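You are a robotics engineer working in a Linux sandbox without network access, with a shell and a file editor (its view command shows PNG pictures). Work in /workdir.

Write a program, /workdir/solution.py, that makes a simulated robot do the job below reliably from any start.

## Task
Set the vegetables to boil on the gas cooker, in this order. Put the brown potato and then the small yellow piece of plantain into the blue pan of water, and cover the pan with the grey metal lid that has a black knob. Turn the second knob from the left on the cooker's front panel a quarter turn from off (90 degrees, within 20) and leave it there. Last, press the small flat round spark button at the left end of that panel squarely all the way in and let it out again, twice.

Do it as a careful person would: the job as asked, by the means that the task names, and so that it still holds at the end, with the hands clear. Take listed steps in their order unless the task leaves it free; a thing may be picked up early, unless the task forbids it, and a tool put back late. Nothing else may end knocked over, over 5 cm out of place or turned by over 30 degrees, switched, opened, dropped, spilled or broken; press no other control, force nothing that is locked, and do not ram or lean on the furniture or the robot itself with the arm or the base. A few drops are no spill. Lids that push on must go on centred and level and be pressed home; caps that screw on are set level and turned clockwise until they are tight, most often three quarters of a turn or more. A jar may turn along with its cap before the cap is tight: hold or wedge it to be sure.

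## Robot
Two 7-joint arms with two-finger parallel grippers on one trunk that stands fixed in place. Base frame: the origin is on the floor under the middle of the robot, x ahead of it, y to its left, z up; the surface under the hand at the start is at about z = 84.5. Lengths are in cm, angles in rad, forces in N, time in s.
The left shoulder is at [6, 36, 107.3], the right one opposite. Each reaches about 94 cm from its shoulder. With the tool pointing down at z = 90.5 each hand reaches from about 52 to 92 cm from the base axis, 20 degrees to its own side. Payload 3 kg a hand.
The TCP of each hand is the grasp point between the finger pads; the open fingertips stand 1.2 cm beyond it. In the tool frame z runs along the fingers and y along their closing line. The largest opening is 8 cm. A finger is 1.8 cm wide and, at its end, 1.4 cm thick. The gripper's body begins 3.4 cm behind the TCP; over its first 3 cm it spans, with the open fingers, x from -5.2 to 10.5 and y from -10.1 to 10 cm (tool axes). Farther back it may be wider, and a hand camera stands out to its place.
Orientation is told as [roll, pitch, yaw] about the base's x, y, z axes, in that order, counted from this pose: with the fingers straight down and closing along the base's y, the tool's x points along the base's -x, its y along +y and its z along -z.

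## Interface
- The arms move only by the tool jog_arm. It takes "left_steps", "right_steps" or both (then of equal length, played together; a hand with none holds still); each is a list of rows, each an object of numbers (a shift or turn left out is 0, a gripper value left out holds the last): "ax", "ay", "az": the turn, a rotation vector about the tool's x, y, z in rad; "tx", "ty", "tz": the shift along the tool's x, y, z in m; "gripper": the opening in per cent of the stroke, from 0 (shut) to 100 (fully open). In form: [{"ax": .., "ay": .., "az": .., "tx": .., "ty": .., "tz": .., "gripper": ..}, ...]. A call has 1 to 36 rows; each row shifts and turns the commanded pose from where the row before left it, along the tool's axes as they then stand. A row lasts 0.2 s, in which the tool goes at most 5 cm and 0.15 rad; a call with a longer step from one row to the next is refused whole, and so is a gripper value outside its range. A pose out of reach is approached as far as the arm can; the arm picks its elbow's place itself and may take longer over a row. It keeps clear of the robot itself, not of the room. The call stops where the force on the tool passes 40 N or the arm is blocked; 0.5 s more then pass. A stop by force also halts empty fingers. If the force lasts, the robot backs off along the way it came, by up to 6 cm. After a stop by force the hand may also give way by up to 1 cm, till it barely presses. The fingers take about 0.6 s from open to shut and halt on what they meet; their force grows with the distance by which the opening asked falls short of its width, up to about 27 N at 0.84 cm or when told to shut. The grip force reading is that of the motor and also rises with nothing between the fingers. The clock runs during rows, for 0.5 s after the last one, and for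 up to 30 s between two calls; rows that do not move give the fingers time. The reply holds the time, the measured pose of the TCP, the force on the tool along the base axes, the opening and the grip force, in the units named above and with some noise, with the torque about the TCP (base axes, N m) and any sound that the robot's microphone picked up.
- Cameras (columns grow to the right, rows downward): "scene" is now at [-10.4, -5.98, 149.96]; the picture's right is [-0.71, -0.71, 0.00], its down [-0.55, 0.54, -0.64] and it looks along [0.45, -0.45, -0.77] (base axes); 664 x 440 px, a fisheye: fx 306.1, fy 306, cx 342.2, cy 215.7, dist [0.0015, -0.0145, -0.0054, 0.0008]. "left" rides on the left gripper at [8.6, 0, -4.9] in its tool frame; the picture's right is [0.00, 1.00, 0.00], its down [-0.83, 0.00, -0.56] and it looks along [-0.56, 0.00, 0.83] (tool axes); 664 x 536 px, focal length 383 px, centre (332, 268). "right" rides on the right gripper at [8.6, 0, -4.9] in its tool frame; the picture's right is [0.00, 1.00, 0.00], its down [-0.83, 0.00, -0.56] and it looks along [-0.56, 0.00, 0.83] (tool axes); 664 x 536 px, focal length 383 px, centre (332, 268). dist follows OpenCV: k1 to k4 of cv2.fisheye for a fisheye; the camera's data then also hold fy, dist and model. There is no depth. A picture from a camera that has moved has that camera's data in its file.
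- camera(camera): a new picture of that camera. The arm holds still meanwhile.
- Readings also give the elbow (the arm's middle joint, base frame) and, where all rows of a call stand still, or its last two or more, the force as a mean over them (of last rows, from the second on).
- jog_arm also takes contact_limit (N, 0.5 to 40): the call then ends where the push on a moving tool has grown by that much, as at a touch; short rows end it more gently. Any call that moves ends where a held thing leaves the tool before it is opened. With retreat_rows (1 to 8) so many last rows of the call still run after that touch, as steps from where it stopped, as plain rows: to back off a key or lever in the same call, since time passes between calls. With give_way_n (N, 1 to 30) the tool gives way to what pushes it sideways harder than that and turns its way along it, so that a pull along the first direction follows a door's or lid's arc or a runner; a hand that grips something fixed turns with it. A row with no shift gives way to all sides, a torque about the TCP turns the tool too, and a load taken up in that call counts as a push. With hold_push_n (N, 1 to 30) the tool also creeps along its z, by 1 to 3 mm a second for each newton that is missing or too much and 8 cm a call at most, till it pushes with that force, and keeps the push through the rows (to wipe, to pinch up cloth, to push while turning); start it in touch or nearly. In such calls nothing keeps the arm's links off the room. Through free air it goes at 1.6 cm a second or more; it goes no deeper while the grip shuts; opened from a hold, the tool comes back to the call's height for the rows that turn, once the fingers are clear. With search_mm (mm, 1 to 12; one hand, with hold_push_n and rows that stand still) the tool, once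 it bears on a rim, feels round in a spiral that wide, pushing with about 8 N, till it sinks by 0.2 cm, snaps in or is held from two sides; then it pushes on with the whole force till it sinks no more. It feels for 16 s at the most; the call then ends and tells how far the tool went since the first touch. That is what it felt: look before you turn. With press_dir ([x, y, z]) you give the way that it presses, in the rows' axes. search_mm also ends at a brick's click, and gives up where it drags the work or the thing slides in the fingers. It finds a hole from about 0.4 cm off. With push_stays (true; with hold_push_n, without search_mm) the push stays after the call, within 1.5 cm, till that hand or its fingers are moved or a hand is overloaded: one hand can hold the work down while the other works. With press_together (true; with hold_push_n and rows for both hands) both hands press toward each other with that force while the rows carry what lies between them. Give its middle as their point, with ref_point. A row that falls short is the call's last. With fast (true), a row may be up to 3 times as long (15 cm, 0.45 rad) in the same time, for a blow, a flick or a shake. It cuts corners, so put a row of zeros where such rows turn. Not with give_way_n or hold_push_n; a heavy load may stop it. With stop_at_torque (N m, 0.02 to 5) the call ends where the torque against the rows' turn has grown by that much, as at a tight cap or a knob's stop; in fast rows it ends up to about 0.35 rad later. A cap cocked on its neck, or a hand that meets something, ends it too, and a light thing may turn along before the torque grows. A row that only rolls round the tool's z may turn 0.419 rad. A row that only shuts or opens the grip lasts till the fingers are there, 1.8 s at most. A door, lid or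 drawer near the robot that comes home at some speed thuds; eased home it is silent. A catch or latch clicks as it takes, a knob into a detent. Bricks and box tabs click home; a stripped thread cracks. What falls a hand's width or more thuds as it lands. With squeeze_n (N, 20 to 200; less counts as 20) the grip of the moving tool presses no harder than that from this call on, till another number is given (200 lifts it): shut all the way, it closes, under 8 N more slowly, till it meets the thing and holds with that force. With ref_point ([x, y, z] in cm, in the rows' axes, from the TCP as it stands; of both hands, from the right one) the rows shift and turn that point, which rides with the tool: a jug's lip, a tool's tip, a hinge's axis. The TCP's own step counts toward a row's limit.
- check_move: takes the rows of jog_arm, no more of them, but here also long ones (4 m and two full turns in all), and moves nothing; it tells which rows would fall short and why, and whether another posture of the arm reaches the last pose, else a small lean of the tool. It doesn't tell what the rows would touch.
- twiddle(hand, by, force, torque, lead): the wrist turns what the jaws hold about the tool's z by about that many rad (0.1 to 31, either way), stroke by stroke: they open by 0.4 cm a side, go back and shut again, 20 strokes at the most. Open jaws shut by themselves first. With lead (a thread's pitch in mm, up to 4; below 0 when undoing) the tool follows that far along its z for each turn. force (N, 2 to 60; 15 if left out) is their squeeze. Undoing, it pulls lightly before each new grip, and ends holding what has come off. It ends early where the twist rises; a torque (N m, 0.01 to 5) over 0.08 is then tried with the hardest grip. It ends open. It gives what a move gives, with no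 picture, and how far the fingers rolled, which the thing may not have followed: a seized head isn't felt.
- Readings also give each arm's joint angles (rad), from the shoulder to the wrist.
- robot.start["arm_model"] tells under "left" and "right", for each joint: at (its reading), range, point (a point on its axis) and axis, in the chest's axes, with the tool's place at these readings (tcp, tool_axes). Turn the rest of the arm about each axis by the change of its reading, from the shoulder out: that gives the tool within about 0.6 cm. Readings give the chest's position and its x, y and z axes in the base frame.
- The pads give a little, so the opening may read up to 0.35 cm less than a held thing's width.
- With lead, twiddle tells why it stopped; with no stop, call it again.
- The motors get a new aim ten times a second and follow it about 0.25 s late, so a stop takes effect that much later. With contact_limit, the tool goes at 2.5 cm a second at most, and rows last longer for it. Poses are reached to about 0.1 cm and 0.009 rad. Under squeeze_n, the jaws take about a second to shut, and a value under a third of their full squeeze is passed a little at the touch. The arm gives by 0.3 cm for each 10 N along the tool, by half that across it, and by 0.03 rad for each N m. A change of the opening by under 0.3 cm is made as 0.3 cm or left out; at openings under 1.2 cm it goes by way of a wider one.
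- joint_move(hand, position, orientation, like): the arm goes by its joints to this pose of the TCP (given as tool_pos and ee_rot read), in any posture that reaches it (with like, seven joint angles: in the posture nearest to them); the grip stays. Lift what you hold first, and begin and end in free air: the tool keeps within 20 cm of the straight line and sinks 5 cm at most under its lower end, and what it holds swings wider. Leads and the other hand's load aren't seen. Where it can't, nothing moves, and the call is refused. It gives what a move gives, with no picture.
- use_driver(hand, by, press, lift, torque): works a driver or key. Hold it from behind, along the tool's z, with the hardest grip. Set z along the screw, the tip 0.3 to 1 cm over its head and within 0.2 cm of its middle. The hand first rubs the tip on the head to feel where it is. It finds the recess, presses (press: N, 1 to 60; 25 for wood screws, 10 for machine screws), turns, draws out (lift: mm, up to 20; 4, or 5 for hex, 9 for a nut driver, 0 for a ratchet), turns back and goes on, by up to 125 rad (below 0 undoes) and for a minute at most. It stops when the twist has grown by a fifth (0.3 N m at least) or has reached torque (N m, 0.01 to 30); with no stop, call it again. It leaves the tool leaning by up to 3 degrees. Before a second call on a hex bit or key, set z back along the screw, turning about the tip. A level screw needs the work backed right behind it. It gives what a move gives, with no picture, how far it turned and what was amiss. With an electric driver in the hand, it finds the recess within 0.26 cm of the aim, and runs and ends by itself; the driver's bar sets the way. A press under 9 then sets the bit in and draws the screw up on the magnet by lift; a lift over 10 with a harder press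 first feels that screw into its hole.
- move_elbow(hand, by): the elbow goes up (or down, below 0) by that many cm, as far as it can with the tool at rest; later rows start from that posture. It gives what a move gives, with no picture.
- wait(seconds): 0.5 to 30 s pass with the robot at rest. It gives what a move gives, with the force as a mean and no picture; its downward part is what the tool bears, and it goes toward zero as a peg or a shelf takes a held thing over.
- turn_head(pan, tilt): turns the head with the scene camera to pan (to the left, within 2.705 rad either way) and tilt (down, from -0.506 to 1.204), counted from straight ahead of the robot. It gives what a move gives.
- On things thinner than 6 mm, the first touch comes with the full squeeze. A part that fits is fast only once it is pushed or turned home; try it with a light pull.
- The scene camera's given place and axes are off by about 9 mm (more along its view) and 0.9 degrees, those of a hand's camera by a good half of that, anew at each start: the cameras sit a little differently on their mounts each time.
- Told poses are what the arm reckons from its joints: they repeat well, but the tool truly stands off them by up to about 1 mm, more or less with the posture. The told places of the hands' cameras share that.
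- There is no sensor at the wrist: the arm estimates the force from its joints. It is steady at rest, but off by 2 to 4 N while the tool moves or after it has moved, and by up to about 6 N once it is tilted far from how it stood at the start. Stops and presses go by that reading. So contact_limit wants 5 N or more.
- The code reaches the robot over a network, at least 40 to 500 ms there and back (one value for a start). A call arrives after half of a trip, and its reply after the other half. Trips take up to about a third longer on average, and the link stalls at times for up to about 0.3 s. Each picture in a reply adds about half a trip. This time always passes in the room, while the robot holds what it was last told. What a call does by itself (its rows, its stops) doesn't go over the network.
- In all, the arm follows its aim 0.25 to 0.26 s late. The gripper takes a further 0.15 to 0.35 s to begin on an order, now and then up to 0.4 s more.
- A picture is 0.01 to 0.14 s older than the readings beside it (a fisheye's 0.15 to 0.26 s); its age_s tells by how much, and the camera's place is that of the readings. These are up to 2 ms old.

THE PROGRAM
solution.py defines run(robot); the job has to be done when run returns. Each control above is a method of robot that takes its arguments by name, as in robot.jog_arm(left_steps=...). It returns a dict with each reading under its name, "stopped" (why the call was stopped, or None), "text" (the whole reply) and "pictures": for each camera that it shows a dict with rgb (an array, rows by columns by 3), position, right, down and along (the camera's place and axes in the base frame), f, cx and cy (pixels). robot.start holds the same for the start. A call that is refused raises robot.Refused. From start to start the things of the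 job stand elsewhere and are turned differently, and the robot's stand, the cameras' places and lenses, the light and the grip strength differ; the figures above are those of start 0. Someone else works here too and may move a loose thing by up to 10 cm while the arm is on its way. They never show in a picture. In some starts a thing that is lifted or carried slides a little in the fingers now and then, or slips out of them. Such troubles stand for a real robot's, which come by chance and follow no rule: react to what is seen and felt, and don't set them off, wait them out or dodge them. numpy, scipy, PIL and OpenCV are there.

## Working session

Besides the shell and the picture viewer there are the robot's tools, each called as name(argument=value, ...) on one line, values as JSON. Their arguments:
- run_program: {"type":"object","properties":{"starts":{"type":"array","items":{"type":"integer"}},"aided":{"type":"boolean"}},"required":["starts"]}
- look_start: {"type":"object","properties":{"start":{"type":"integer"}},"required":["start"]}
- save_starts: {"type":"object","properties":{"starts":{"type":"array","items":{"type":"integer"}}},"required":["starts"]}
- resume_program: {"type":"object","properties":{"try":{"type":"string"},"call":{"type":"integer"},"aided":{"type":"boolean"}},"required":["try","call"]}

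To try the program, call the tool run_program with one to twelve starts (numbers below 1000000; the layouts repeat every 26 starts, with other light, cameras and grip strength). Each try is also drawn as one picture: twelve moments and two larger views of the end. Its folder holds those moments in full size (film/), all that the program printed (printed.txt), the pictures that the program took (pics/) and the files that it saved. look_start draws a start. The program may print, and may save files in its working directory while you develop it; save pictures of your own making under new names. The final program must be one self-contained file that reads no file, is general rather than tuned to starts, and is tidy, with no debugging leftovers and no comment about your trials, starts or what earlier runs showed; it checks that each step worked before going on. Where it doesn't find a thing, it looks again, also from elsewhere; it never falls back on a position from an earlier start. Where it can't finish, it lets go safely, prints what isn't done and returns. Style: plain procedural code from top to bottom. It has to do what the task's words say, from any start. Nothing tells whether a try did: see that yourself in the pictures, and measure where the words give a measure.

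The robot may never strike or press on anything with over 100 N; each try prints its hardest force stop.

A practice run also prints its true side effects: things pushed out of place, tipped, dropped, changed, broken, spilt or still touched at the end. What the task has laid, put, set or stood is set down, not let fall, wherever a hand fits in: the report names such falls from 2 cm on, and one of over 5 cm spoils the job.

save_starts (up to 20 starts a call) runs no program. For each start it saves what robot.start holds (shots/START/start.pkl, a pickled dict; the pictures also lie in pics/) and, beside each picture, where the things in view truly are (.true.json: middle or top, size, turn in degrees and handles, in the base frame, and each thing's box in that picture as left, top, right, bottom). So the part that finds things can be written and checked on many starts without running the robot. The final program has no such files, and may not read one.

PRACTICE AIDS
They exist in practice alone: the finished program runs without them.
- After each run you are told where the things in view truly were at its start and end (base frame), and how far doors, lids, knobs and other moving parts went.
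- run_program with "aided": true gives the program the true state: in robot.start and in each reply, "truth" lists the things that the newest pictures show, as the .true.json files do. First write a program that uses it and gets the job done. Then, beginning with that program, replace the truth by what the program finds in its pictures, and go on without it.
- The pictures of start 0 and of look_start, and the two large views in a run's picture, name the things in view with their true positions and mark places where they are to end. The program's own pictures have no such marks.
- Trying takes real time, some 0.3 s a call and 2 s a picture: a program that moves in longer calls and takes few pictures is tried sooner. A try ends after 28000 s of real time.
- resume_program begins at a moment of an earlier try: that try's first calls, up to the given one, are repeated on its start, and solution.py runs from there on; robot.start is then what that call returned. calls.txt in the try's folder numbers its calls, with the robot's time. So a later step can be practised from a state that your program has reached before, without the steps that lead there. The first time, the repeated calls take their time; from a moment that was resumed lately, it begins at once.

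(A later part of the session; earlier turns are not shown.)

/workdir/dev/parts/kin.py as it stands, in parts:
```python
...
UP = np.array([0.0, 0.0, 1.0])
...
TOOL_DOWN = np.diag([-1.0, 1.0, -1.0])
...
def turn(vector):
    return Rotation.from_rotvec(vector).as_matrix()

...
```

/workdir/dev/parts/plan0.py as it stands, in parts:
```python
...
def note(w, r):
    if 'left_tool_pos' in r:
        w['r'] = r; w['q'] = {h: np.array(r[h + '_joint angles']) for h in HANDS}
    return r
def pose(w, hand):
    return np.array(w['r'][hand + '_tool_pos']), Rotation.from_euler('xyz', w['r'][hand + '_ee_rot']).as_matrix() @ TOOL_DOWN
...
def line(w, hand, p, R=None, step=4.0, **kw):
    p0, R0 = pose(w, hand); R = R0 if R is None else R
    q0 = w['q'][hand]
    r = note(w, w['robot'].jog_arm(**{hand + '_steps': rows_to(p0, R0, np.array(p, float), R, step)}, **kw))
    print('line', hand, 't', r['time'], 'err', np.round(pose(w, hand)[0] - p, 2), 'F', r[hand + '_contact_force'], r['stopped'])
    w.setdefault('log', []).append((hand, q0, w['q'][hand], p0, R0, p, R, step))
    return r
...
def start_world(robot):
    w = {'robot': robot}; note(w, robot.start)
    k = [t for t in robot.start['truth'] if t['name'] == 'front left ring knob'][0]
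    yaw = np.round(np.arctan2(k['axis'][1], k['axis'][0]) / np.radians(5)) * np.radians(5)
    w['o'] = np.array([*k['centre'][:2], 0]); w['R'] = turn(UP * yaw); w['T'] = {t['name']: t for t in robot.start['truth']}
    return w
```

View /workdir/view/a.png

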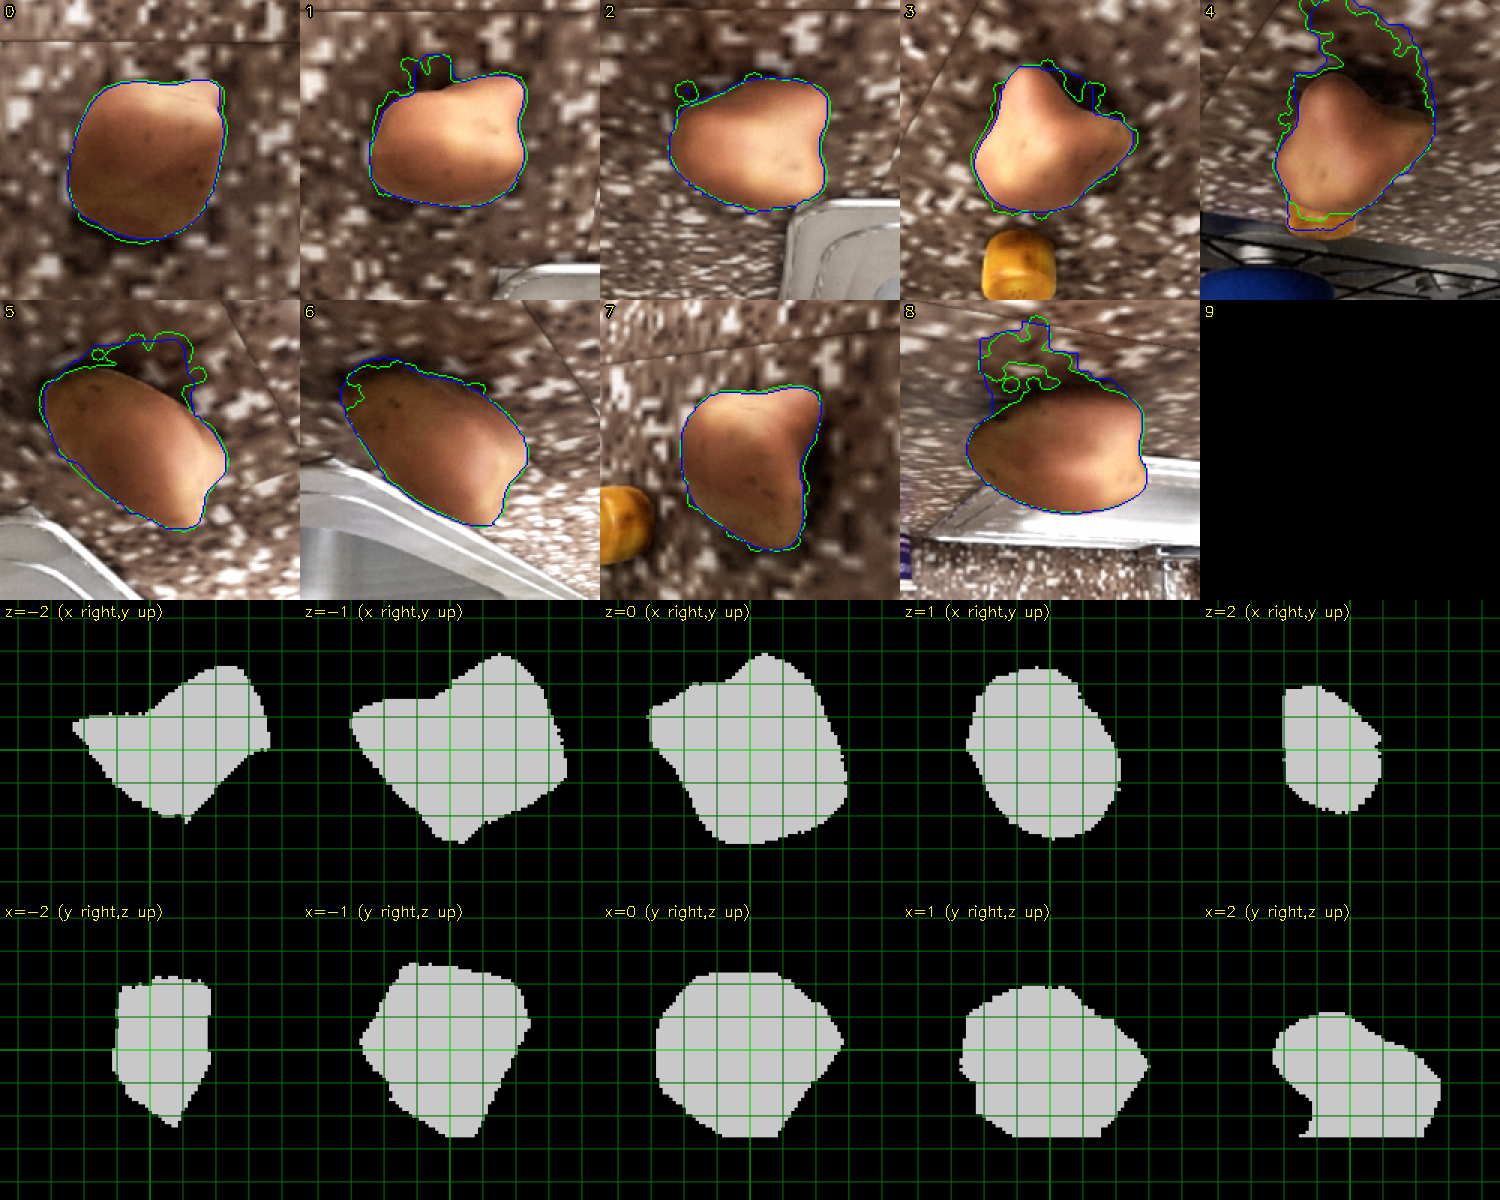

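```bash
cd /workdir/dev; cat > parts/exp2.py <<'E'
import pickle
def run(robot):
    w = start_world(robot); C = lambda *p: w['o'] + w['R'] @ np.array(p, float); D = lambda *p: w['R'] @ np.array(p, float)
    shots = []; h = 'left'; log = open('log.txt', 'w')
    def snap(tag):
        r = robot.camera(camera=h); p = r['pictures'][h]
        shots.append(dict(tag=tag, hand=h, pic=p, truth=r.get('truth'), r={k: v for k, v in w['r'].items() if k not in ('pictures', 'truth')}))
        return {t['name']: t for t in r['truth']}
    def grip(g, n=1, **kw):
        return note(w, robot.jog_arm(left_steps=[{'gripper': g}] * n, **kw))
    note(w, robot.jog_arm(left_steps=[{'tz': 0.04}] * 4, right_steps=[{'tz': 0.0}] * 4))
    T = w['T']; seed = int(abs(T['potato']['centre'][0]) * 10); dz = (0.1, 0.9)[seed % 2]
    for name, angles, up in (('potato', np.roll([0, 30, 60, 90, 120, 150], seed // 2), dz), ('fried plantain piece', [0, 50], 1.2)):
        for th in angles:
            t = T[name]; c = np.array(t['centre']); yaw = (t['yaw'] + th - 90 + 90) % 180 - 90
            R = turn(UP * np.radians(yaw)) @ TOOL_DOWN
            line(w, h, np.r_[pose(w, h)[0][:2], 102]); line(w, h, np.r_[c[:2], 102], R); snap('above')
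            line(w, h, c + UP * up, R, step=2.5); r = grip(0); wd = r['left_gripper_width']; r = grip(0, 3); a = snap('grip').get(name)
            w1, f1, F1 = r['left_gripper_width'], r['left_grip_force'], r['left_contact_force']
            r = line(w, h, c + UP * (up + 4), R, step=2); s = r['stopped']; r = grip(0, 5); b = snap('lift').get(name)
            f = lambda a: (np.round((np.array(a['centre']) - c) @ R, 1).tolist(), a['yaw'] - t['yaw'], a['tilt'], a['foot_top_z']) if a else None
            print(name[:6], 'th', th, 'up', up, 'tilt0', t['tilt'], c[2], '| w', wd, w1, r['left_gripper_width'], 'f', f1, F1, '| grip', f(a), '| lift', f(b), s, file=log)
            line(w, h, c + UP * (up + 0.1), R, step=2, contact_limit=8); grip(100); line(w, h, np.r_[c[:2], 102], R)
            T.update(snap('after'))
    pickle.dump(dict(shots=shots), open('data.pkl', 'wb'))
E
cat parts/kin.py parts/plan0.py parts/exp2.py | sed "s/^    print('line'/    0 and print('line'/" > ../solution.py
```

```text
(no output)
```

run_program(starts=[6,18,12], aided=true)

```text
start 6: the program ran to its end; ended at 133 s after 113 calls; force stops 1, the hardest at 40 N; side effects: plantain piece broken; picture: runs/007_start6/film.png
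truly, at the start (base frame, cm): potato middle [60.1, 30.1, 91.2], turned -32.0 degrees; milk pan middle [72.0, -14.4, 91.9], turned -90.0 degrees; fried plantain piece middle [63.7, 20.8, 89.9], turned 45.0 degrees; pot lid middle [79.5, -31.0, 89.9], turned -90.0 degrees; front left ring knob middle [53.5, -13.7, 79.8], turned to 0.0 degrees (shut 0.0, open 150.0); spark button middle [54.3, 1.6, 79.6], slid to -0.0 (shut 0.0, open 0.3); burner cap middle [72.0, -31.0, 86.3], turned -90.0 degrees
truly, at the end (base frame, cm): potato middle [63.7, 31.4, 91.0], turned -164.0 degrees; milk pan middle [72.0, -14.4, 91.9], turned -90.0 degrees; fried plantain piece middle [53.0, 18.2, 89.9], turned 28.0 degrees; pot lid middle [79.5, -31.0, 89.9], turned -90.0 degrees; front left ring knob middle [53.5, -13.7, 79.8], turned to 0.0 degrees (shut 0.0, open 150.0); spark button middle [54.3, 1.6, 79.6], slid to -0.0 (shut 0.0, open 0.3); back left ring knob middle [53.5, -5.7, 79.8], turned to 0.0 degrees (shut 0.0, open 150.0); pan support middle [83.5, -7.4, 86.1], turned -90.0 degrees; burner cap middle [72.0, -31.0, 86.3], turned -90.0 degrees; dish sponge middle [106.2, 25.5, 93.8]; dish soap tub middle [106.2, 25.5, 91.8], turned -128.0 degrees
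truly, parts that move: front left ring knob turns from 0 (shut) to 150 (open) degrees: 0 at the start, 0 to 0 on the way, 0 at the end; spark button slides from 0 (shut) to 3 (open) mm: -0 at the start, -0 to -0 on the way, -0 at the end; back left ring knob turns from 0 (shut) to 150 (open) degrees: 0 at the start, 0 to 0 on the way, 0 at the end; back right ring knob turns from 0 (shut) to 150 (open) degrees: 0 at the start, 0 to 0 on the way, 0 at the end

start 18: the program ran to its end; ended at 149 s after 113 calls; force stops 1, the hardest at 40 N; side effects: plantain piece broken; tall door is still touched; picture: runs/007_start18/film.png
truly, at the start (base frame, cm): potato middle [78.1, 25.1, 91.2], turned -21.0 degrees; milk pan middle [72.0, -14.4, 91.9], turned -90.0 degrees; fried plantain piece middle [67.5, 26.8, 89.9], turned -64.0 degrees; pot lid middle [79.5, -31.0, 89.9], turned -90.0 degrees; front left ring knob middle [53.5, -13.7, 79.8], turned to 0.0 degrees (shut 0.0, open 150.0); spark button middle [54.3, 1.6, 79.6], slid to -0.0 (shut 0.0, open 0.3); burner cap middle [72.0, -31.0, 86.3], turned -90.0 degrees; back right ring knob middle [53.5, -29.7, 79.8], turned to 0.0 degrees (shut 0.0, open 150.0); front right ring knob middle [53.5, -21.7, 79.8], turned to 0.0 degrees (shut 0.0, open 150.0); oven knob middle [53.5, -38.2, 79.8], turned to 0.0 degrees (shut 0.0, open 190.0)
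truly, at the end (base frame, cm): potato middle [83.7, 24.1, 91.2], turned -6.0 degrees; milk pan middle [72.0, -14.4, 91.9], turned -90.0 degrees; fried plantain piece middle [63.7, 20.2, 89.9], turned -65.0 degrees; pot lid middle [79.5, -31.0, 89.9], turned -90.0 degrees; front left ring knob middle [53.5, -13.7, 79.8], turned to 0.0 degrees (shut 0.0, open 150.0); spark button middle [54.3, 1.6, 79.6], slid to -0.0 (shut 0.0, open 0.3); back left ring knob middle [53.5, -5.7, 79.8], turned to 0.0 degrees (shut 0.0, open 150.0); pan support middle [83.5, -7.4, 86.1], turned -90.0 degrees; burner cap middle [72.0, -31.0, 86.3], turned -90.0 degrees; back right ring knob middle [53.5, -29.7, 79.8], turned to 0.0 degrees (shut 0.0, open 150.0); front right ring knob middle [53.5, -21.7, 79.8], turned to 0.0 degrees (shut 0.0, open 150.0); dish sponge middle [106.2, 25.5, 93.8]; oven knob middle [53.5, -38.2, 79.8], turned to 0.0 degrees (shut 0.0, open 190.0); dish soap tub middle [106.2, 25.5, 91.8], turned -128.0 degrees; burner cap middle [95.0, -7.4, 86.3], turned -90.0 degrees
truly, parts that move: front left ring knob turns from 0 (shut) to 150 (open) degrees: 0 at the start, 0 to 0 on the way, 0 at the end; spark button slides from 0 (shut) to 3 (open) mm: -0 at the start, -0 to -0 on the way, -0 at the end; back right ring knob turns from 0 (shut) to 150 (open) degrees: 0 at the start, 0 to 0 on the way, 0 at the end; front right ring knob turns from 0 (shut) to 150 (open) degrees: 0 at the start, 0 to 0 on the way, 0 at the end; oven knob turns from 0 (shut) to 190 (open) degrees: 0 at the start, 0 to 0 on the way, 0 at the end; back left ring knob turns from 0 (shut) to 150 (open) degrees: 0 at the start, 0 to 0 on the way, 0 at the end

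start 12: the program ran to its end; ended at 120 s after 113 calls; force stops 0; side effects: none; picture: runs/007_start12/film.png
truly, at the start (base frame, cm): potato middle [56.8, 17.8, 91.2], turned 0.0 degrees; milk pan middle [72.0, -24.4, 91.9], turned -90.0 degrees; fried plantain piece middle [90.3, 17.0, 89.9], turned 174.0 degrees; pot lid middle [79.5, -41.0, 89.9], turned -90.0 degrees; front left ring knob middle [53.5, -23.7, 79.8], turned to 0.0 degrees (shut 0.0, open 150.0); spark button middle [54.3, -8.4, 79.6], slid to -0.0 (shut 0.0, open 0.3); burner cap middle [72.0, -41.0, 86.3], turned -90.0 degrees; front right ring knob middle [53.5, -31.7, 79.8], turned to 0.0 degrees (shut 0.0, open 150.0); back right ring knob middle [53.5, -39.7, 79.8], turned to 0.0 degrees (shut 0.0, open 150.0); back left ring knob middle [53.5, -15.7, 79.8], turned to 0.0 degrees (shut 0.0, open 150.0); pan support middle [83.5, -17.4, 86.1], turned -90.0 degrees; pan support middle [83.5, -41.0, 86.1], turned -90.0 degrees
truly, at the end (base frame, cm): potato middle [55.4, 16.6, 91.0], turned -35.0 degrees; milk pan middle [72.0, -24.4, 91.9], turned -90.0 degrees; fried plantain piece middle [90.3, 17.0, 89.9], turned 174.0 degrees; pot lid middle [79.5, -41.0, 89.9], turned -90.0 degrees; front left ring knob middle [53.5, -23.7, 79.8], turned to 0.0 degrees (shut 0.0, open 150.0); spark button middle [54.3, -8.4, 79.6], slid to -0.0 (shut 0.0, open 0.3); dish sponge middle [106.2, 15.5, 93.8]; dish soap tub middle [106.2, 15.5, 91.8], turned -128.0 degrees; pan support middle [83.5, -17.4, 86.1], turned -90.0 degrees; burner cap middle [72.0, -41.0, 86.3], turned -90.0 degrees; burner cap middle [95.0, -17.4, 86.3], turned -90.0 degrees; front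 right ring knob middle [53.5, -31.7, 79.8], turned to 0.0 degrees (shut 0.0, open 150.0); back right ring knob middle [53.5, -39.7, 79.8], turned to 0.0 degrees (shut 0.0, open 150.0); back left ring knob middle [53.5, -15.7, 79.8], turned to 0.0 degrees (shut 0.0, open 150.0); pan support middle [83.5, -41.0, 86.1], turned -90.0 degrees
truly, parts that move: front left ring knob turns from 0 (shut) to 150 (open) degrees: 0 at the start, 0 to 0 on the way, 0 at the end; spark button slides from 0 (shut) to 3 (open) mm: -0 at the start, -0 to -0 on the way, -0 at the end; front right ring knob turns from 0 (shut) to 150 (open) degrees: 0 at the start, 0 to 0 on the way, 0 at the end; back right ring knob turns from 0 (shut) to 150 (open) degrees: 0 at the start, 0 to 0 on the way, 0 at the end; back left ring knob turns from 0 (shut) to 150 (open) degrees: 0 at the start, 0 to 0 on the way, 0 at the end; hot tap turns from 0 (shut) to 120 (open) degrees: 0 at the start, 0 to 0 on the way, 0 at the end
```

```bash
cd /workdir; ls; ls runs; ls runs/007_start6; cat runs/007_start6/log.txt | head -100
```

```text
dev
pics
runs
shots
solution.py
start0
view
002_start1
004_start3
005_start6
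006_start6
007_start12
007_start18
007_start6
calls.txt
data.pkl
film
film.png
log.txt
pics
printed.txt
solution.py
potato th 0 up 0.9 tilt0 0 91.2 | w 4.92 4.92 0.0 f 32.0 [0.5, -1.0, 9.3] | grip ([-0.7, -0.4, -0.2], -23.0, 4, [88.4, 94.3]) | lift ([-1.2, 3.0, 0.3], -77.0, 51, [85.9, 95.9]) stopped in row 2 (left hand): the held thing left the tool; the commanded pose is now the measured one
potato th 30 up 0.9 tilt0 51 90.9 | w 0.0 0.0 0.0 f 25.0 [0.3, 0.3, 0.5] | grip ([-5.9, -1.8, -0.1], 281.0, 27, [86.6, 95.3]) | lift ([-5.9, -1.8, -0.1], 281.0, 27, [86.6, 95.3]) None
potato th 60 up 0.9 tilt0 27 91.0 | w 4.3 4.3 4.19 f 32.1 [3.5, -1.9, 9.3] | grip ([-0.1, -0.2, 0.0], 6.0, 45, [86.2, 95.8]) | lift ([0.3, -0.2, -2.7], 6.0, 48, [89.0, 98.4]) None
potato th 90 up 0.9 tilt0 27 91.0 | w 5.24 5.24 5.24 f 31.7 [0.7, 0.4, 0.6] | grip ([-0.0, -0.2, 0.0], 2.0, 29, [86.6, 95.4]) | lift ([0.1, -0.2, -4.0], 2.0, 28, [90.7, 99.4]) None
potato th 120 up 0.9 tilt0 27 91.0 | w 5.47 5.47 5.47 f 32.1 [-0.7, 0.1, 6.9] | grip ([0.5, -0.1, -0.1], -343.0, 14, [87.5, 94.7]) | lift ([0.6, -0.2, -3.6], -343.0, 14, [91.0, 98.2]) None
potato th 150 up 0.9 tilt0 27 91.0 | w 7.48 7.48 7.4 f 30.9 [1.1, 0.3, 2.8] | grip ([0.3, -0.5, 0.0], 2.0, 24, [86.9, 95.2]) | lift ([0.4, -0.3, -3.6], 2.0, 22, [90.6, 98.7]) None
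fried  th 0 up 1.2 tilt0 0 89.9 | w 2.06 1.89 1.89 f 26.3 [-0.7, 0.1, 4.8] | grip ([0.0, 0.0, 0.0], -3.0, 0, [88.5, 91.3]) | lift ([0.1, -0.0, -3.7], -4.0, 0, [92.2, 95.0]) None
fried  th 50 up 1.2 tilt0 0 89.9 | w 0.0 0.0 0.0 f 25.3 [0.9, -0.2, -0.3] | grip ([10.7, -2.2, 0.0], -14.0, 0, [88.5, 91.3]) | lift ([10.7, -2.2, 0.0], -14.0, 0, [88.5, 91.3]) None
```

```bash
cd /workdir; cat dev/parts/kin.py; cat dev/parts/plan0.py; cat dev/parts/exp2.py
```

```text
import numpy as np
from scipy.spatial.transform import Rotation

UP = np.array([0.0, 0.0, 1.0])
HANDS = ("left", "right")
SHOULDER = np.array([6.0, -36.0, 107.3])      # the right one; the left arm is its mirror image
MIRROR = {"right": np.array([1.0, 1.0, 1.0]), "left": np.array([1.0, -1.0, 1.0])}
UPPER_ARM, FOREARM, ELBOW_OFFSET, WRIST_OFFSET, HAND_LENGTH = 31.6, 38.4, 8.25, 8.8, 20.7
LOW = np.array([-2.862, -1.728, -2.862, 0.105, -2.862, -0.576, -3.648])
HIGH = np.array([2.862, 1.728, 2.862, 3.037, 2.862, 3.124, 2.077])
TOOL_DOWN = np.diag([-1.0, 1.0, -1.0])

def unit(v):
    return v / (np.linalg.norm(v, axis=-1, keepdims=True) + 1e-12)

def dot(a, b):
    return (a * b).sum(-1)

def turn(vector):
    return Rotation.from_rotvec(vector).as_matrix()

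def link_frames(hand, q):
    """Origins (n, 8, 3) and axes (n, 8, 3, 3) of the seven links and the tool."""
    q = np.atleast_2d(q)
    angles = q * [1, 1, 1, -1, 1, -1, 1] + [0, 0, 0, 0, 0, np.pi, np.pi / 4]
    chain = ((0, 0, 0), (0, 0, -1), (0, UPPER_ARM, 1), (ELBOW_OFFSET, 0, 1),
             (-ELBOW_OFFSET, FOREARM, -1), (0, 0, 1), (WRIST_OFFSET, 0, 1))
    x, y, z = (np.tile(axis, (len(q), 1)) for axis in np.eye(3))
    origin = np.tile(SHOULDER, (len(q), 1))
    origins, axes = [], []
    for (a, d, twist), angle in zip(chain, angles.T):
        if twist:
            y, z = twist * z, -twist * y
        origin = origin + a * x + d * z
        c, s = np.cos(angle)[:, None], np.sin(angle)[:, None]
        x, y = c * x + s * y, c * y - s * x
        origins.append(origin)
        axes.append(np.stack([x, y, z], -1))
    origins.append(origin + HAND_LENGTH * z)
    axes.append(np.stack([(y - x) / np.sqrt(2), -(x + y) / np.sqrt(2) * MIRROR[hand][1], z], -1))
    return np.stack(origins, 1) * MIRROR[hand], np.stack(axes, 1) * MIRROR[hand][:, None]

def postures(hand, position, axes, rolls):
    """Joint readings (4, n, 7) that reach a tool pose for n readings of the last joint; nan where none."""
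    tx, ty, tz = (axes * MIRROR[hand][:, None] * MIRROR[hand]).T
    x6 = -np.cos(rolls)[:, None] * tx + np.sin(rolls)[:, None] * ty
    reach = position * MIRROR[hand] - HAND_LENGTH * tz - WRIST_OFFSET * x6 - SHOULDER
    upper, fore = np.hypot(UPPER_ARM, ELBOW_OFFSET), np.hypot(FOREARM, ELBOW_OFFSET)
    found = []
    with np.errstate(invalid="ignore", divide="ignore"):
        q4 = (np.arctan(ELBOW_OFFSET / UPPER_ARM) + np.arctan(ELBOW_OFFSET / FOREARM)
              + np.arccos((dot(reach, reach) - upper ** 2 - fore ** 2) / (2 * upper * fore)))
        c4, s4 = np.cos(q4)[:, None], -np.sin(q4)[:, None]
        across = UPPER_ARM * s4 + ELBOW_OFFSET * (c4 - 1)
        along = UPPER_ARM * c4 - ELBOW_OFFSET * s4 + FOREARM
        a, b = dot(reach, x6), -reach @ tz
        for branch in (1, -1):
            q6 = np.arctan2(a, b) + branch * np.arccos(along[:, 0] / np.hypot(a, b))
            c6, s6 = np.cos(q6)[:, None], np.sin(q6)[:, None]
            x5, y4 = c6 * x6 + s6 * tz, s6 * x6 - c6 * tz
            x4 = (reach - along * y4) / across
            q5 = np.arctan2(-dot(x5, np.cross(x4, y4)), dot(x5, x4))
            x3, z3 = c4 * x4 - s4 * y4, s4 * x4 + c4 * y4
            for flip in (1, -1):
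                q1, q2 = np.arctan2(flip * z3[:, 1], flip * z3[:, 0]), flip * np.arccos(z3[:, 2])
                x2 = np.stack([np.cos(q2) * np.cos(q1), np.cos(q2) * np.sin(q1), -np.sin(q2)], -1)
                q3 = np.arctan2(x3[:, 1] * np.cos(q1) - x3[:, 0] * np.sin(q1), dot(x3, x2))
                found.append(np.stack([q1, q2, q3, q4, q5, (2 * np.pi - q6) % (2 * np.pi) - np.pi, rolls], -1))
    found = np.array(found)
    found[..., 5] += 2 * np.pi * (found[..., 5] < -2)
    return found

# Balls that cover an arm: link (7 is the tool), middle in that link's axes, radius.
BALLS = np.array([
    (0, 0, 0, -19, 6.3), (0, 0, 0, -12, 6.3), (0, 0, -3, -6, 6.3), (0, 0, -7, 0, 6.3),
    (1, 0, 0, 0, 6.3), (1, 0, 0, 7, 6.3), (1, 0, -6, 3, 6.3), (1, 0, -12, 0, 6.3), (1, 0, -18, 0, 6.3),
    (2, 0, 0, -8, 6.2), (2, 4, 3, -4, 6.0), (2, 8.25, 7, 0, 5.8),
    (3, 0, 0, 0, 5.8), (3, 0, 0, 7, 5.8), (3, -4, 4, 3, 6.0), (3, -8.25, 9, 0, 6.2),
    (4, 0, 0, -24, 6.0), (4, 0, 3.5, -19, 5.2), (4, 0, 7, -14.5, 4.3), (4, 0, 8.5, -10, 4.1),
    (4, 0, 8.5, -5.5, 4.5), (4, 0, 8.2, 0, 5.4),
    (5, 0, 0, 0, 5.3), (5, 4.4, 0, 0, 5.3), (5, 8.8, 3.5, 0, 5.3), (5, 8.8, -2, 0, 5.0),
    (7, 0, 0, -13.5, 5.0), (7, 0, -6.3, -12.3, 3.0),
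    *[(7, 0, y, z, 3.2) for y in (-7.6, -3.8, 0, 3.8, 7.6) for z in (-6.3, -8.3)],
    (7, 8.8, 0, -5.5, 2.8), (7, 5.5, 0, -8.5, 2.0)])

def arm_balls(hand, q):
    """Middles (n, balls, 3) of the balls that cover an arm."""
    origins, axes = link_frames(hand, q)
    link = BALLS[:, 0].astype(int)
    local = BALLS[:, 1:4] * np.where(link[:, None] == 7, MIRROR[hand], 1)
    return origins[:, link] + np.einsum("nbij,bj->nbi", axes[:, link], local)
from scipy.sparse.csgraph import dijkstra
from scipy.spatial.distance import cdist
RADII = BALLS[:, 4]
LINK = BALLS[:, 0].astype(int)
OTHER = {"left": "right", "right": "left"}
FURNITURE = np.array([
    (-2, 70, 26.5, 250, 0, 88.5), (0, 70, -29.5, 19, 0, 87.6), (-2.5, 0, -27, 11, 77, 82.5), (-5.5, 0, -28, 18, 68, 74),
    (53, 70, -29.5, 19, 0, 102), (60, 90, -250, 250, 0, 250), (-250, 0, -250, -40, 0, 88.5), (0, 70, -250, -46, 0, 88.5),
    (-250, 70, -250, -58, 0, 122), (46, 60, 35, 48, 0, 97), (42, 70, 58, 250, 0, 122), (-2, 70, 115, 250, 0, 115),
    (22, 70, -250, 250, 136, 250), (-250, 70, -250, -42, 150, 250),
    (4, 30, 0, 24, 136, 250), (14, 30, -12, 0, 136, 250), (-12, 30, 35, 42, 136, 250), (0, 30, 24, 36, 136, 250), (-12, 30, 74, 82, 136, 250),
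    (0, 30, 64, 76, 136, 250), (-14, 30, 105, 250, 136, 250), (10, 28, -1, 14, 0, 96.3), (16.5, 20.5, -16, 0, 0, 97), (17, 35, -26, -9, 0, 92.3)], float)
TRUNK = np.array([(-21, 15, -49, 49, 0, 74), (-10, 13, 27, 45, 74, 80), (-10, 13, -45, -27, 74, 80), (-9, 12, 30, 42, 74, 88), (-9, 12, -42, -30, 74, 88),
                  (-21, -13, -4, 4, 74, 150), (-24, -2, -14, 14, 142, 170)], float)
def box_distance(points, boxes):
    d = np.maximum(boxes[:, 0::2] - points[..., None, :], points[..., None, :] - boxes[:, 1::2])
    return (np.sqrt((np.maximum(d, 0) ** 2).sum(-1)) + np.minimum(d.max(-1), 0)).min(-1)
SELF = np.array([(i, j) for i in range(len(BALLS)) for j in range(len(BALLS))
                 if (LINK[i] <= 1 and LINK[j] >= 5) or (LINK[i] in (2,3) and LINK[j] == 7) or (LINK[i] == 4 and BALLS[i, 3] < -12 and LINK[j] == 7)])
def clearance(w, hand, q, parts=False):
    q = np.atleast_2d(q)
    B = arm_balls(hand, q)
    o, A = link_frames(hand, q)
    F = o[:, 7, None] + np.einsum('nij,bj->nbi', A[:, 7], np.array([(0, 4.8, -0.3), (0, -4.8, -0.3), (0, 0, -0.3)]))
    P = np.concatenate([B, F], 1)[:, 4:]; r = np.r_[RADII, 1.5, 1.5, 1.5][4:]
    room = (box_distance((P - w['o']) @ w['R'], FURNITURE) - r).min(1)
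    trunk = (box_distance(P[:, 5:], TRUNK) - r[5:]).min(1)
    O = arm_balls(OTHER[hand], w['q'][OTHER[hand]])[0]
    other = (cdist(P.reshape(-1, 3), O).reshape(len(q), len(r), -1) - r[:, None] - RADII).min((1, 2))
    own = (np.linalg.norm(B[:, SELF[:, 0]] - B[:, SELF[:, 1]], axis=-1) - RADII[SELF[:, 0]] - RADII[SELF[:, 1]]).min(1)
    return np.stack([room, trunk, other, own], 1) if parts else np.minimum.reduce([room, trunk, other, own])
def all_postures(hand, p, R, n=90, margin=0.1):
    Q = postures(hand, p, R, np.linspace(LOW[6], HIGH[6], n)).reshape(-1, 7)
    return Q[((Q > LOW + margin) & (Q < HIGH - margin)).all(1)]
def best_posture(w, hand, p, R, need=1.0):
    Q = all_postures(hand, p, R)
    if not len(Q): return None
    c = clearance(w, hand, Q)
    cost = np.linalg.norm(Q - w['q'][hand], axis=1) - 0.5 * np.minimum(c, 5) - 4 * np.minimum(np.minimum(Q - LOW, HIGH - Q).min(1), 0.4) + 100 * (c < need)
    return Q[cost.argmin()] if c[cost.argmin()] >= need else None
def route(w, hand, goal):
    start = w['q'][hand]; rng = np.random.default_rng(0)
    ends = clearance(w, hand, [start, goal])
    def ok(a, b):
        Q = np.linspace(a, b, int(np.abs(a - b).sum() / 0.05) + 2)
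        need = np.minimum(2.5, np.minimum(ends[0] - 0.3 + 3 * np.linalg.norm(Q - start, axis=1), ends[1] - 0.3 + 3 * np.linalg.norm(Q - goal, axis=1)))
        return all((clearance(w, hand, Q[s]) > need[s]).all() for s in (slice(2, None, 5), slice(None)) if len(Q[s]))
    if ok(start, goal): return [goal]
    for n, spread in ((150, 0.3), (300, 0.6), (500, 1.0)):
        t = np.clip(rng.uniform(-0.2, 1.2, (n, 1)), 0, 1)
        N = np.clip(start + t * (goal - start) + rng.normal(size=(n, 7)) * spread * rng.uniform(0.1, 1, (n, 1)), LOW + 0.15, HIGH - 0.15)
        N[:, 3] = np.maximum(N[:, 3], 0.6)
        N = np.vstack([start, goal, N[clearance(w, hand, N) > 3]])
        D = cdist(N, N) + 0.2; good = set(); D[0, 1] = 0
        for _ in range(250):
            d, prev = dijkstra(D, indices=0, return_predecessors=True)
            if not np.isfinite(d[1]): break
            path = [1]
            while path[-1]: path.append(prev[path[-1]])
            for a, b in zip(path[1:], path):
                if (a, b) in good: continue
                if ok(N[a], N[b]): good.add((a, b))
                else: D[a, b] = D[b, a] = 0; break
            else: return list(N[path[-2::-1]])
    return None
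def note(w, r):
    if 'left_tool_pos' in r:
        w['r'] = r; w['q'] = {h: np.array(r[h + '_joint angles']) for h in HANDS}
    return r
def pose(w, hand):
    return np.array(w['r'][hand + '_tool_pos']), Rotation.from_euler('xyz', w['r'][hand + '_ee_rot']).as_matrix() @ TOOL_DOWN
def jmove(w, hand, q):
    o, A = link_frames(hand, q)
    r = note(w, w['robot'].joint_move(hand=hand, position=o[0, 7].tolist(), orientation=Rotation.from_matrix(A[0, 7] @ TOOL_DOWN).as_euler('xyz').tolist(), like=list(map(float, q))))
    print('jm', hand, 't', r['time'], 'err', np.round(w['q'][hand] - q, 2), r['stopped'])
def travel(w, hand, p, R):
    q = best_posture(w, hand, p, R)
    path = None if q is None else route(w, hand, q)
    if path is None: print('NO WAY', hand, p, q); return False
    for b in path:
        a = w['q'][hand]
        for s in np.linspace(a, b, int(np.abs(a - b).max() / 0.8) + 2)[1:]:
            try: jmove(w, hand, s)
            except w['robot'].Refused as e: print('REFUSED', e); return False
    return True
def rows_to(p0, R0, p1, R1, step=4.0, ang=0.14):
    rv = Rotation.from_matrix(R0.T @ R1).as_rotvec()
    n = int(max(np.linalg.norm(p1 - p0) / step, np.linalg.norm(rv) / ang)) + 1
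    rows = []
    for i in range(n):
        t = (R0 @ turn(rv * i / n)).T @ (p1 - p0) / n / 100
        rows.append(dict(zip(('tx', 'ty', 'tz', 'ax', 'ay', 'az'), map(float, np.r_[t, rv / n]))))
    return rows
def line(w, hand, p, R=None, step=4.0, **kw):
    p0, R0 = pose(w, hand); R = R0 if R is None else R
    q0 = w['q'][hand]
    r = note(w, w['robot'].jog_arm(**{hand + '_steps': rows_to(p0, R0, np.array(p, float), R, step)}, **kw))
    print('line', hand, 't', r['time'], 'err', np.round(pose(w, hand)[0] - p, 2), 'F', r[hand + '_contact_force'], r['stopped'])
    w.setdefault('log', []).append((hand, q0, w['q'][hand], p0, R0, p, R, step))
    return r
CAM = np.array([8.6, 0, -4.9]); ALONG = unit(np.array([-0.5629, 0, 0.8265]))
def look_pose(eye, target, up=UP):
    """Tool pose that puts the camera at eye looking at target; the picture's down is nearest to `up`."""
    a = unit(target - eye); d = unit(up - a * (a @ up)); r = np.cross(d, a)
    R = np.stack([r, d, a], 1) @ np.array([[0, 1, 0], np.cross(ALONG, [0, 1, 0]), ALONG])
    return eye - R @ CAM, R
def start_world(robot):
    w = {'robot': robot}; note(w, robot.start)
    k = [t for t in robot.start['truth'] if t['name'] == 'front left ring knob'][0]
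    yaw = np.round(np.arctan2(k['axis'][1], k['axis'][0]) / np.radians(5)) * np.radians(5)
    w['o'] = np.array([*k['centre'][:2], 0]); w['R'] = turn(UP * yaw); w['T'] = {t['name']: t for t in robot.start['truth']}
    return w
import pickle
def run(robot):
    w = start_world(robot); C = lambda *p: w['o'] + w['R'] @ np.array(p, float); D = lambda *p: w['R'] @ np.array(p, float)
    shots = []; h = 'left'; log = open('log.txt', 'w')
    def snap(tag):
        r = robot.camera(camera=h); p = r['pictures'][h]
        shots.append(dict(tag=tag, hand=h, pic=p, truth=r.get('truth'), r={k: v for k, v in w['r'].items() if k not in ('pictures', 'truth')}))
        return {t['name']: t for t in r['truth']}
    def grip(g, n=1, **kw):
        return note(w, robot.jog_arm(left_steps=[{'gripper': g}] * n, **kw))
    note(w, robot.jog_arm(left_steps=[{'tz': 0.04}] * 4, right_steps=[{'tz': 0.0}] * 4))
    T = w['T']; seed = int(abs(T['potato']['centre'][0]) * 10); dz = (0.1, 0.9)[seed % 2]
    for name, angles, up in (('potato', np.roll([0, 30, 60, 90, 120, 150], seed // 2), dz), ('fried plantain piece', [0, 50], 1.2)):
        for th in angles:
            t = T[name]; c = np.array(t['centre']); yaw = (t['yaw'] + th - 90 + 90) % 180 - 90
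            R = turn(UP * np.radians(yaw)) @ TOOL_DOWN
            line(w, h, np.r_[pose(w, h)[0][:2], 102]); line(w, h, np.r_[c[:2], 102], R); snap('above')
            line(w, h, c + UP * up, R, step=2.5); r = grip(0); wd = r['left_gripper_width']; r = grip(0, 3); a = snap('grip').get(name)
            w1, f1, F1 = r['left_gripper_width'], r['left_grip_force'], r['left_contact_force']
            r = line(w, h, c + UP * (up + 4), R, step=2); s = r['stopped']; r = grip(0, 5); b = snap('lift').get(name)
            f = lambda a: (np.round((np.array(a['centre']) - c) @ R, 1).tolist(), a['yaw'] - t['yaw'], a['tilt'], a['foot_top_z']) if a else None
            print(name[:6], 'th', th, 'up', up, 'tilt0', t['tilt'], c[2], '| w', wd, w1, r['left_gripper_width'], 'f', f1, F1, '| grip', f(a), '| lift', f(b), s, file=log)
            line(w, h, c + UP * (up + 0.1), R, step=2, contact_limit=8); grip(100); line(w, h, np.r_[c[:2], 102], R)
            T.update(snap('after'))
    pickle.dump(dict(shots=shots), open('data.pkl', 'wb'))
```

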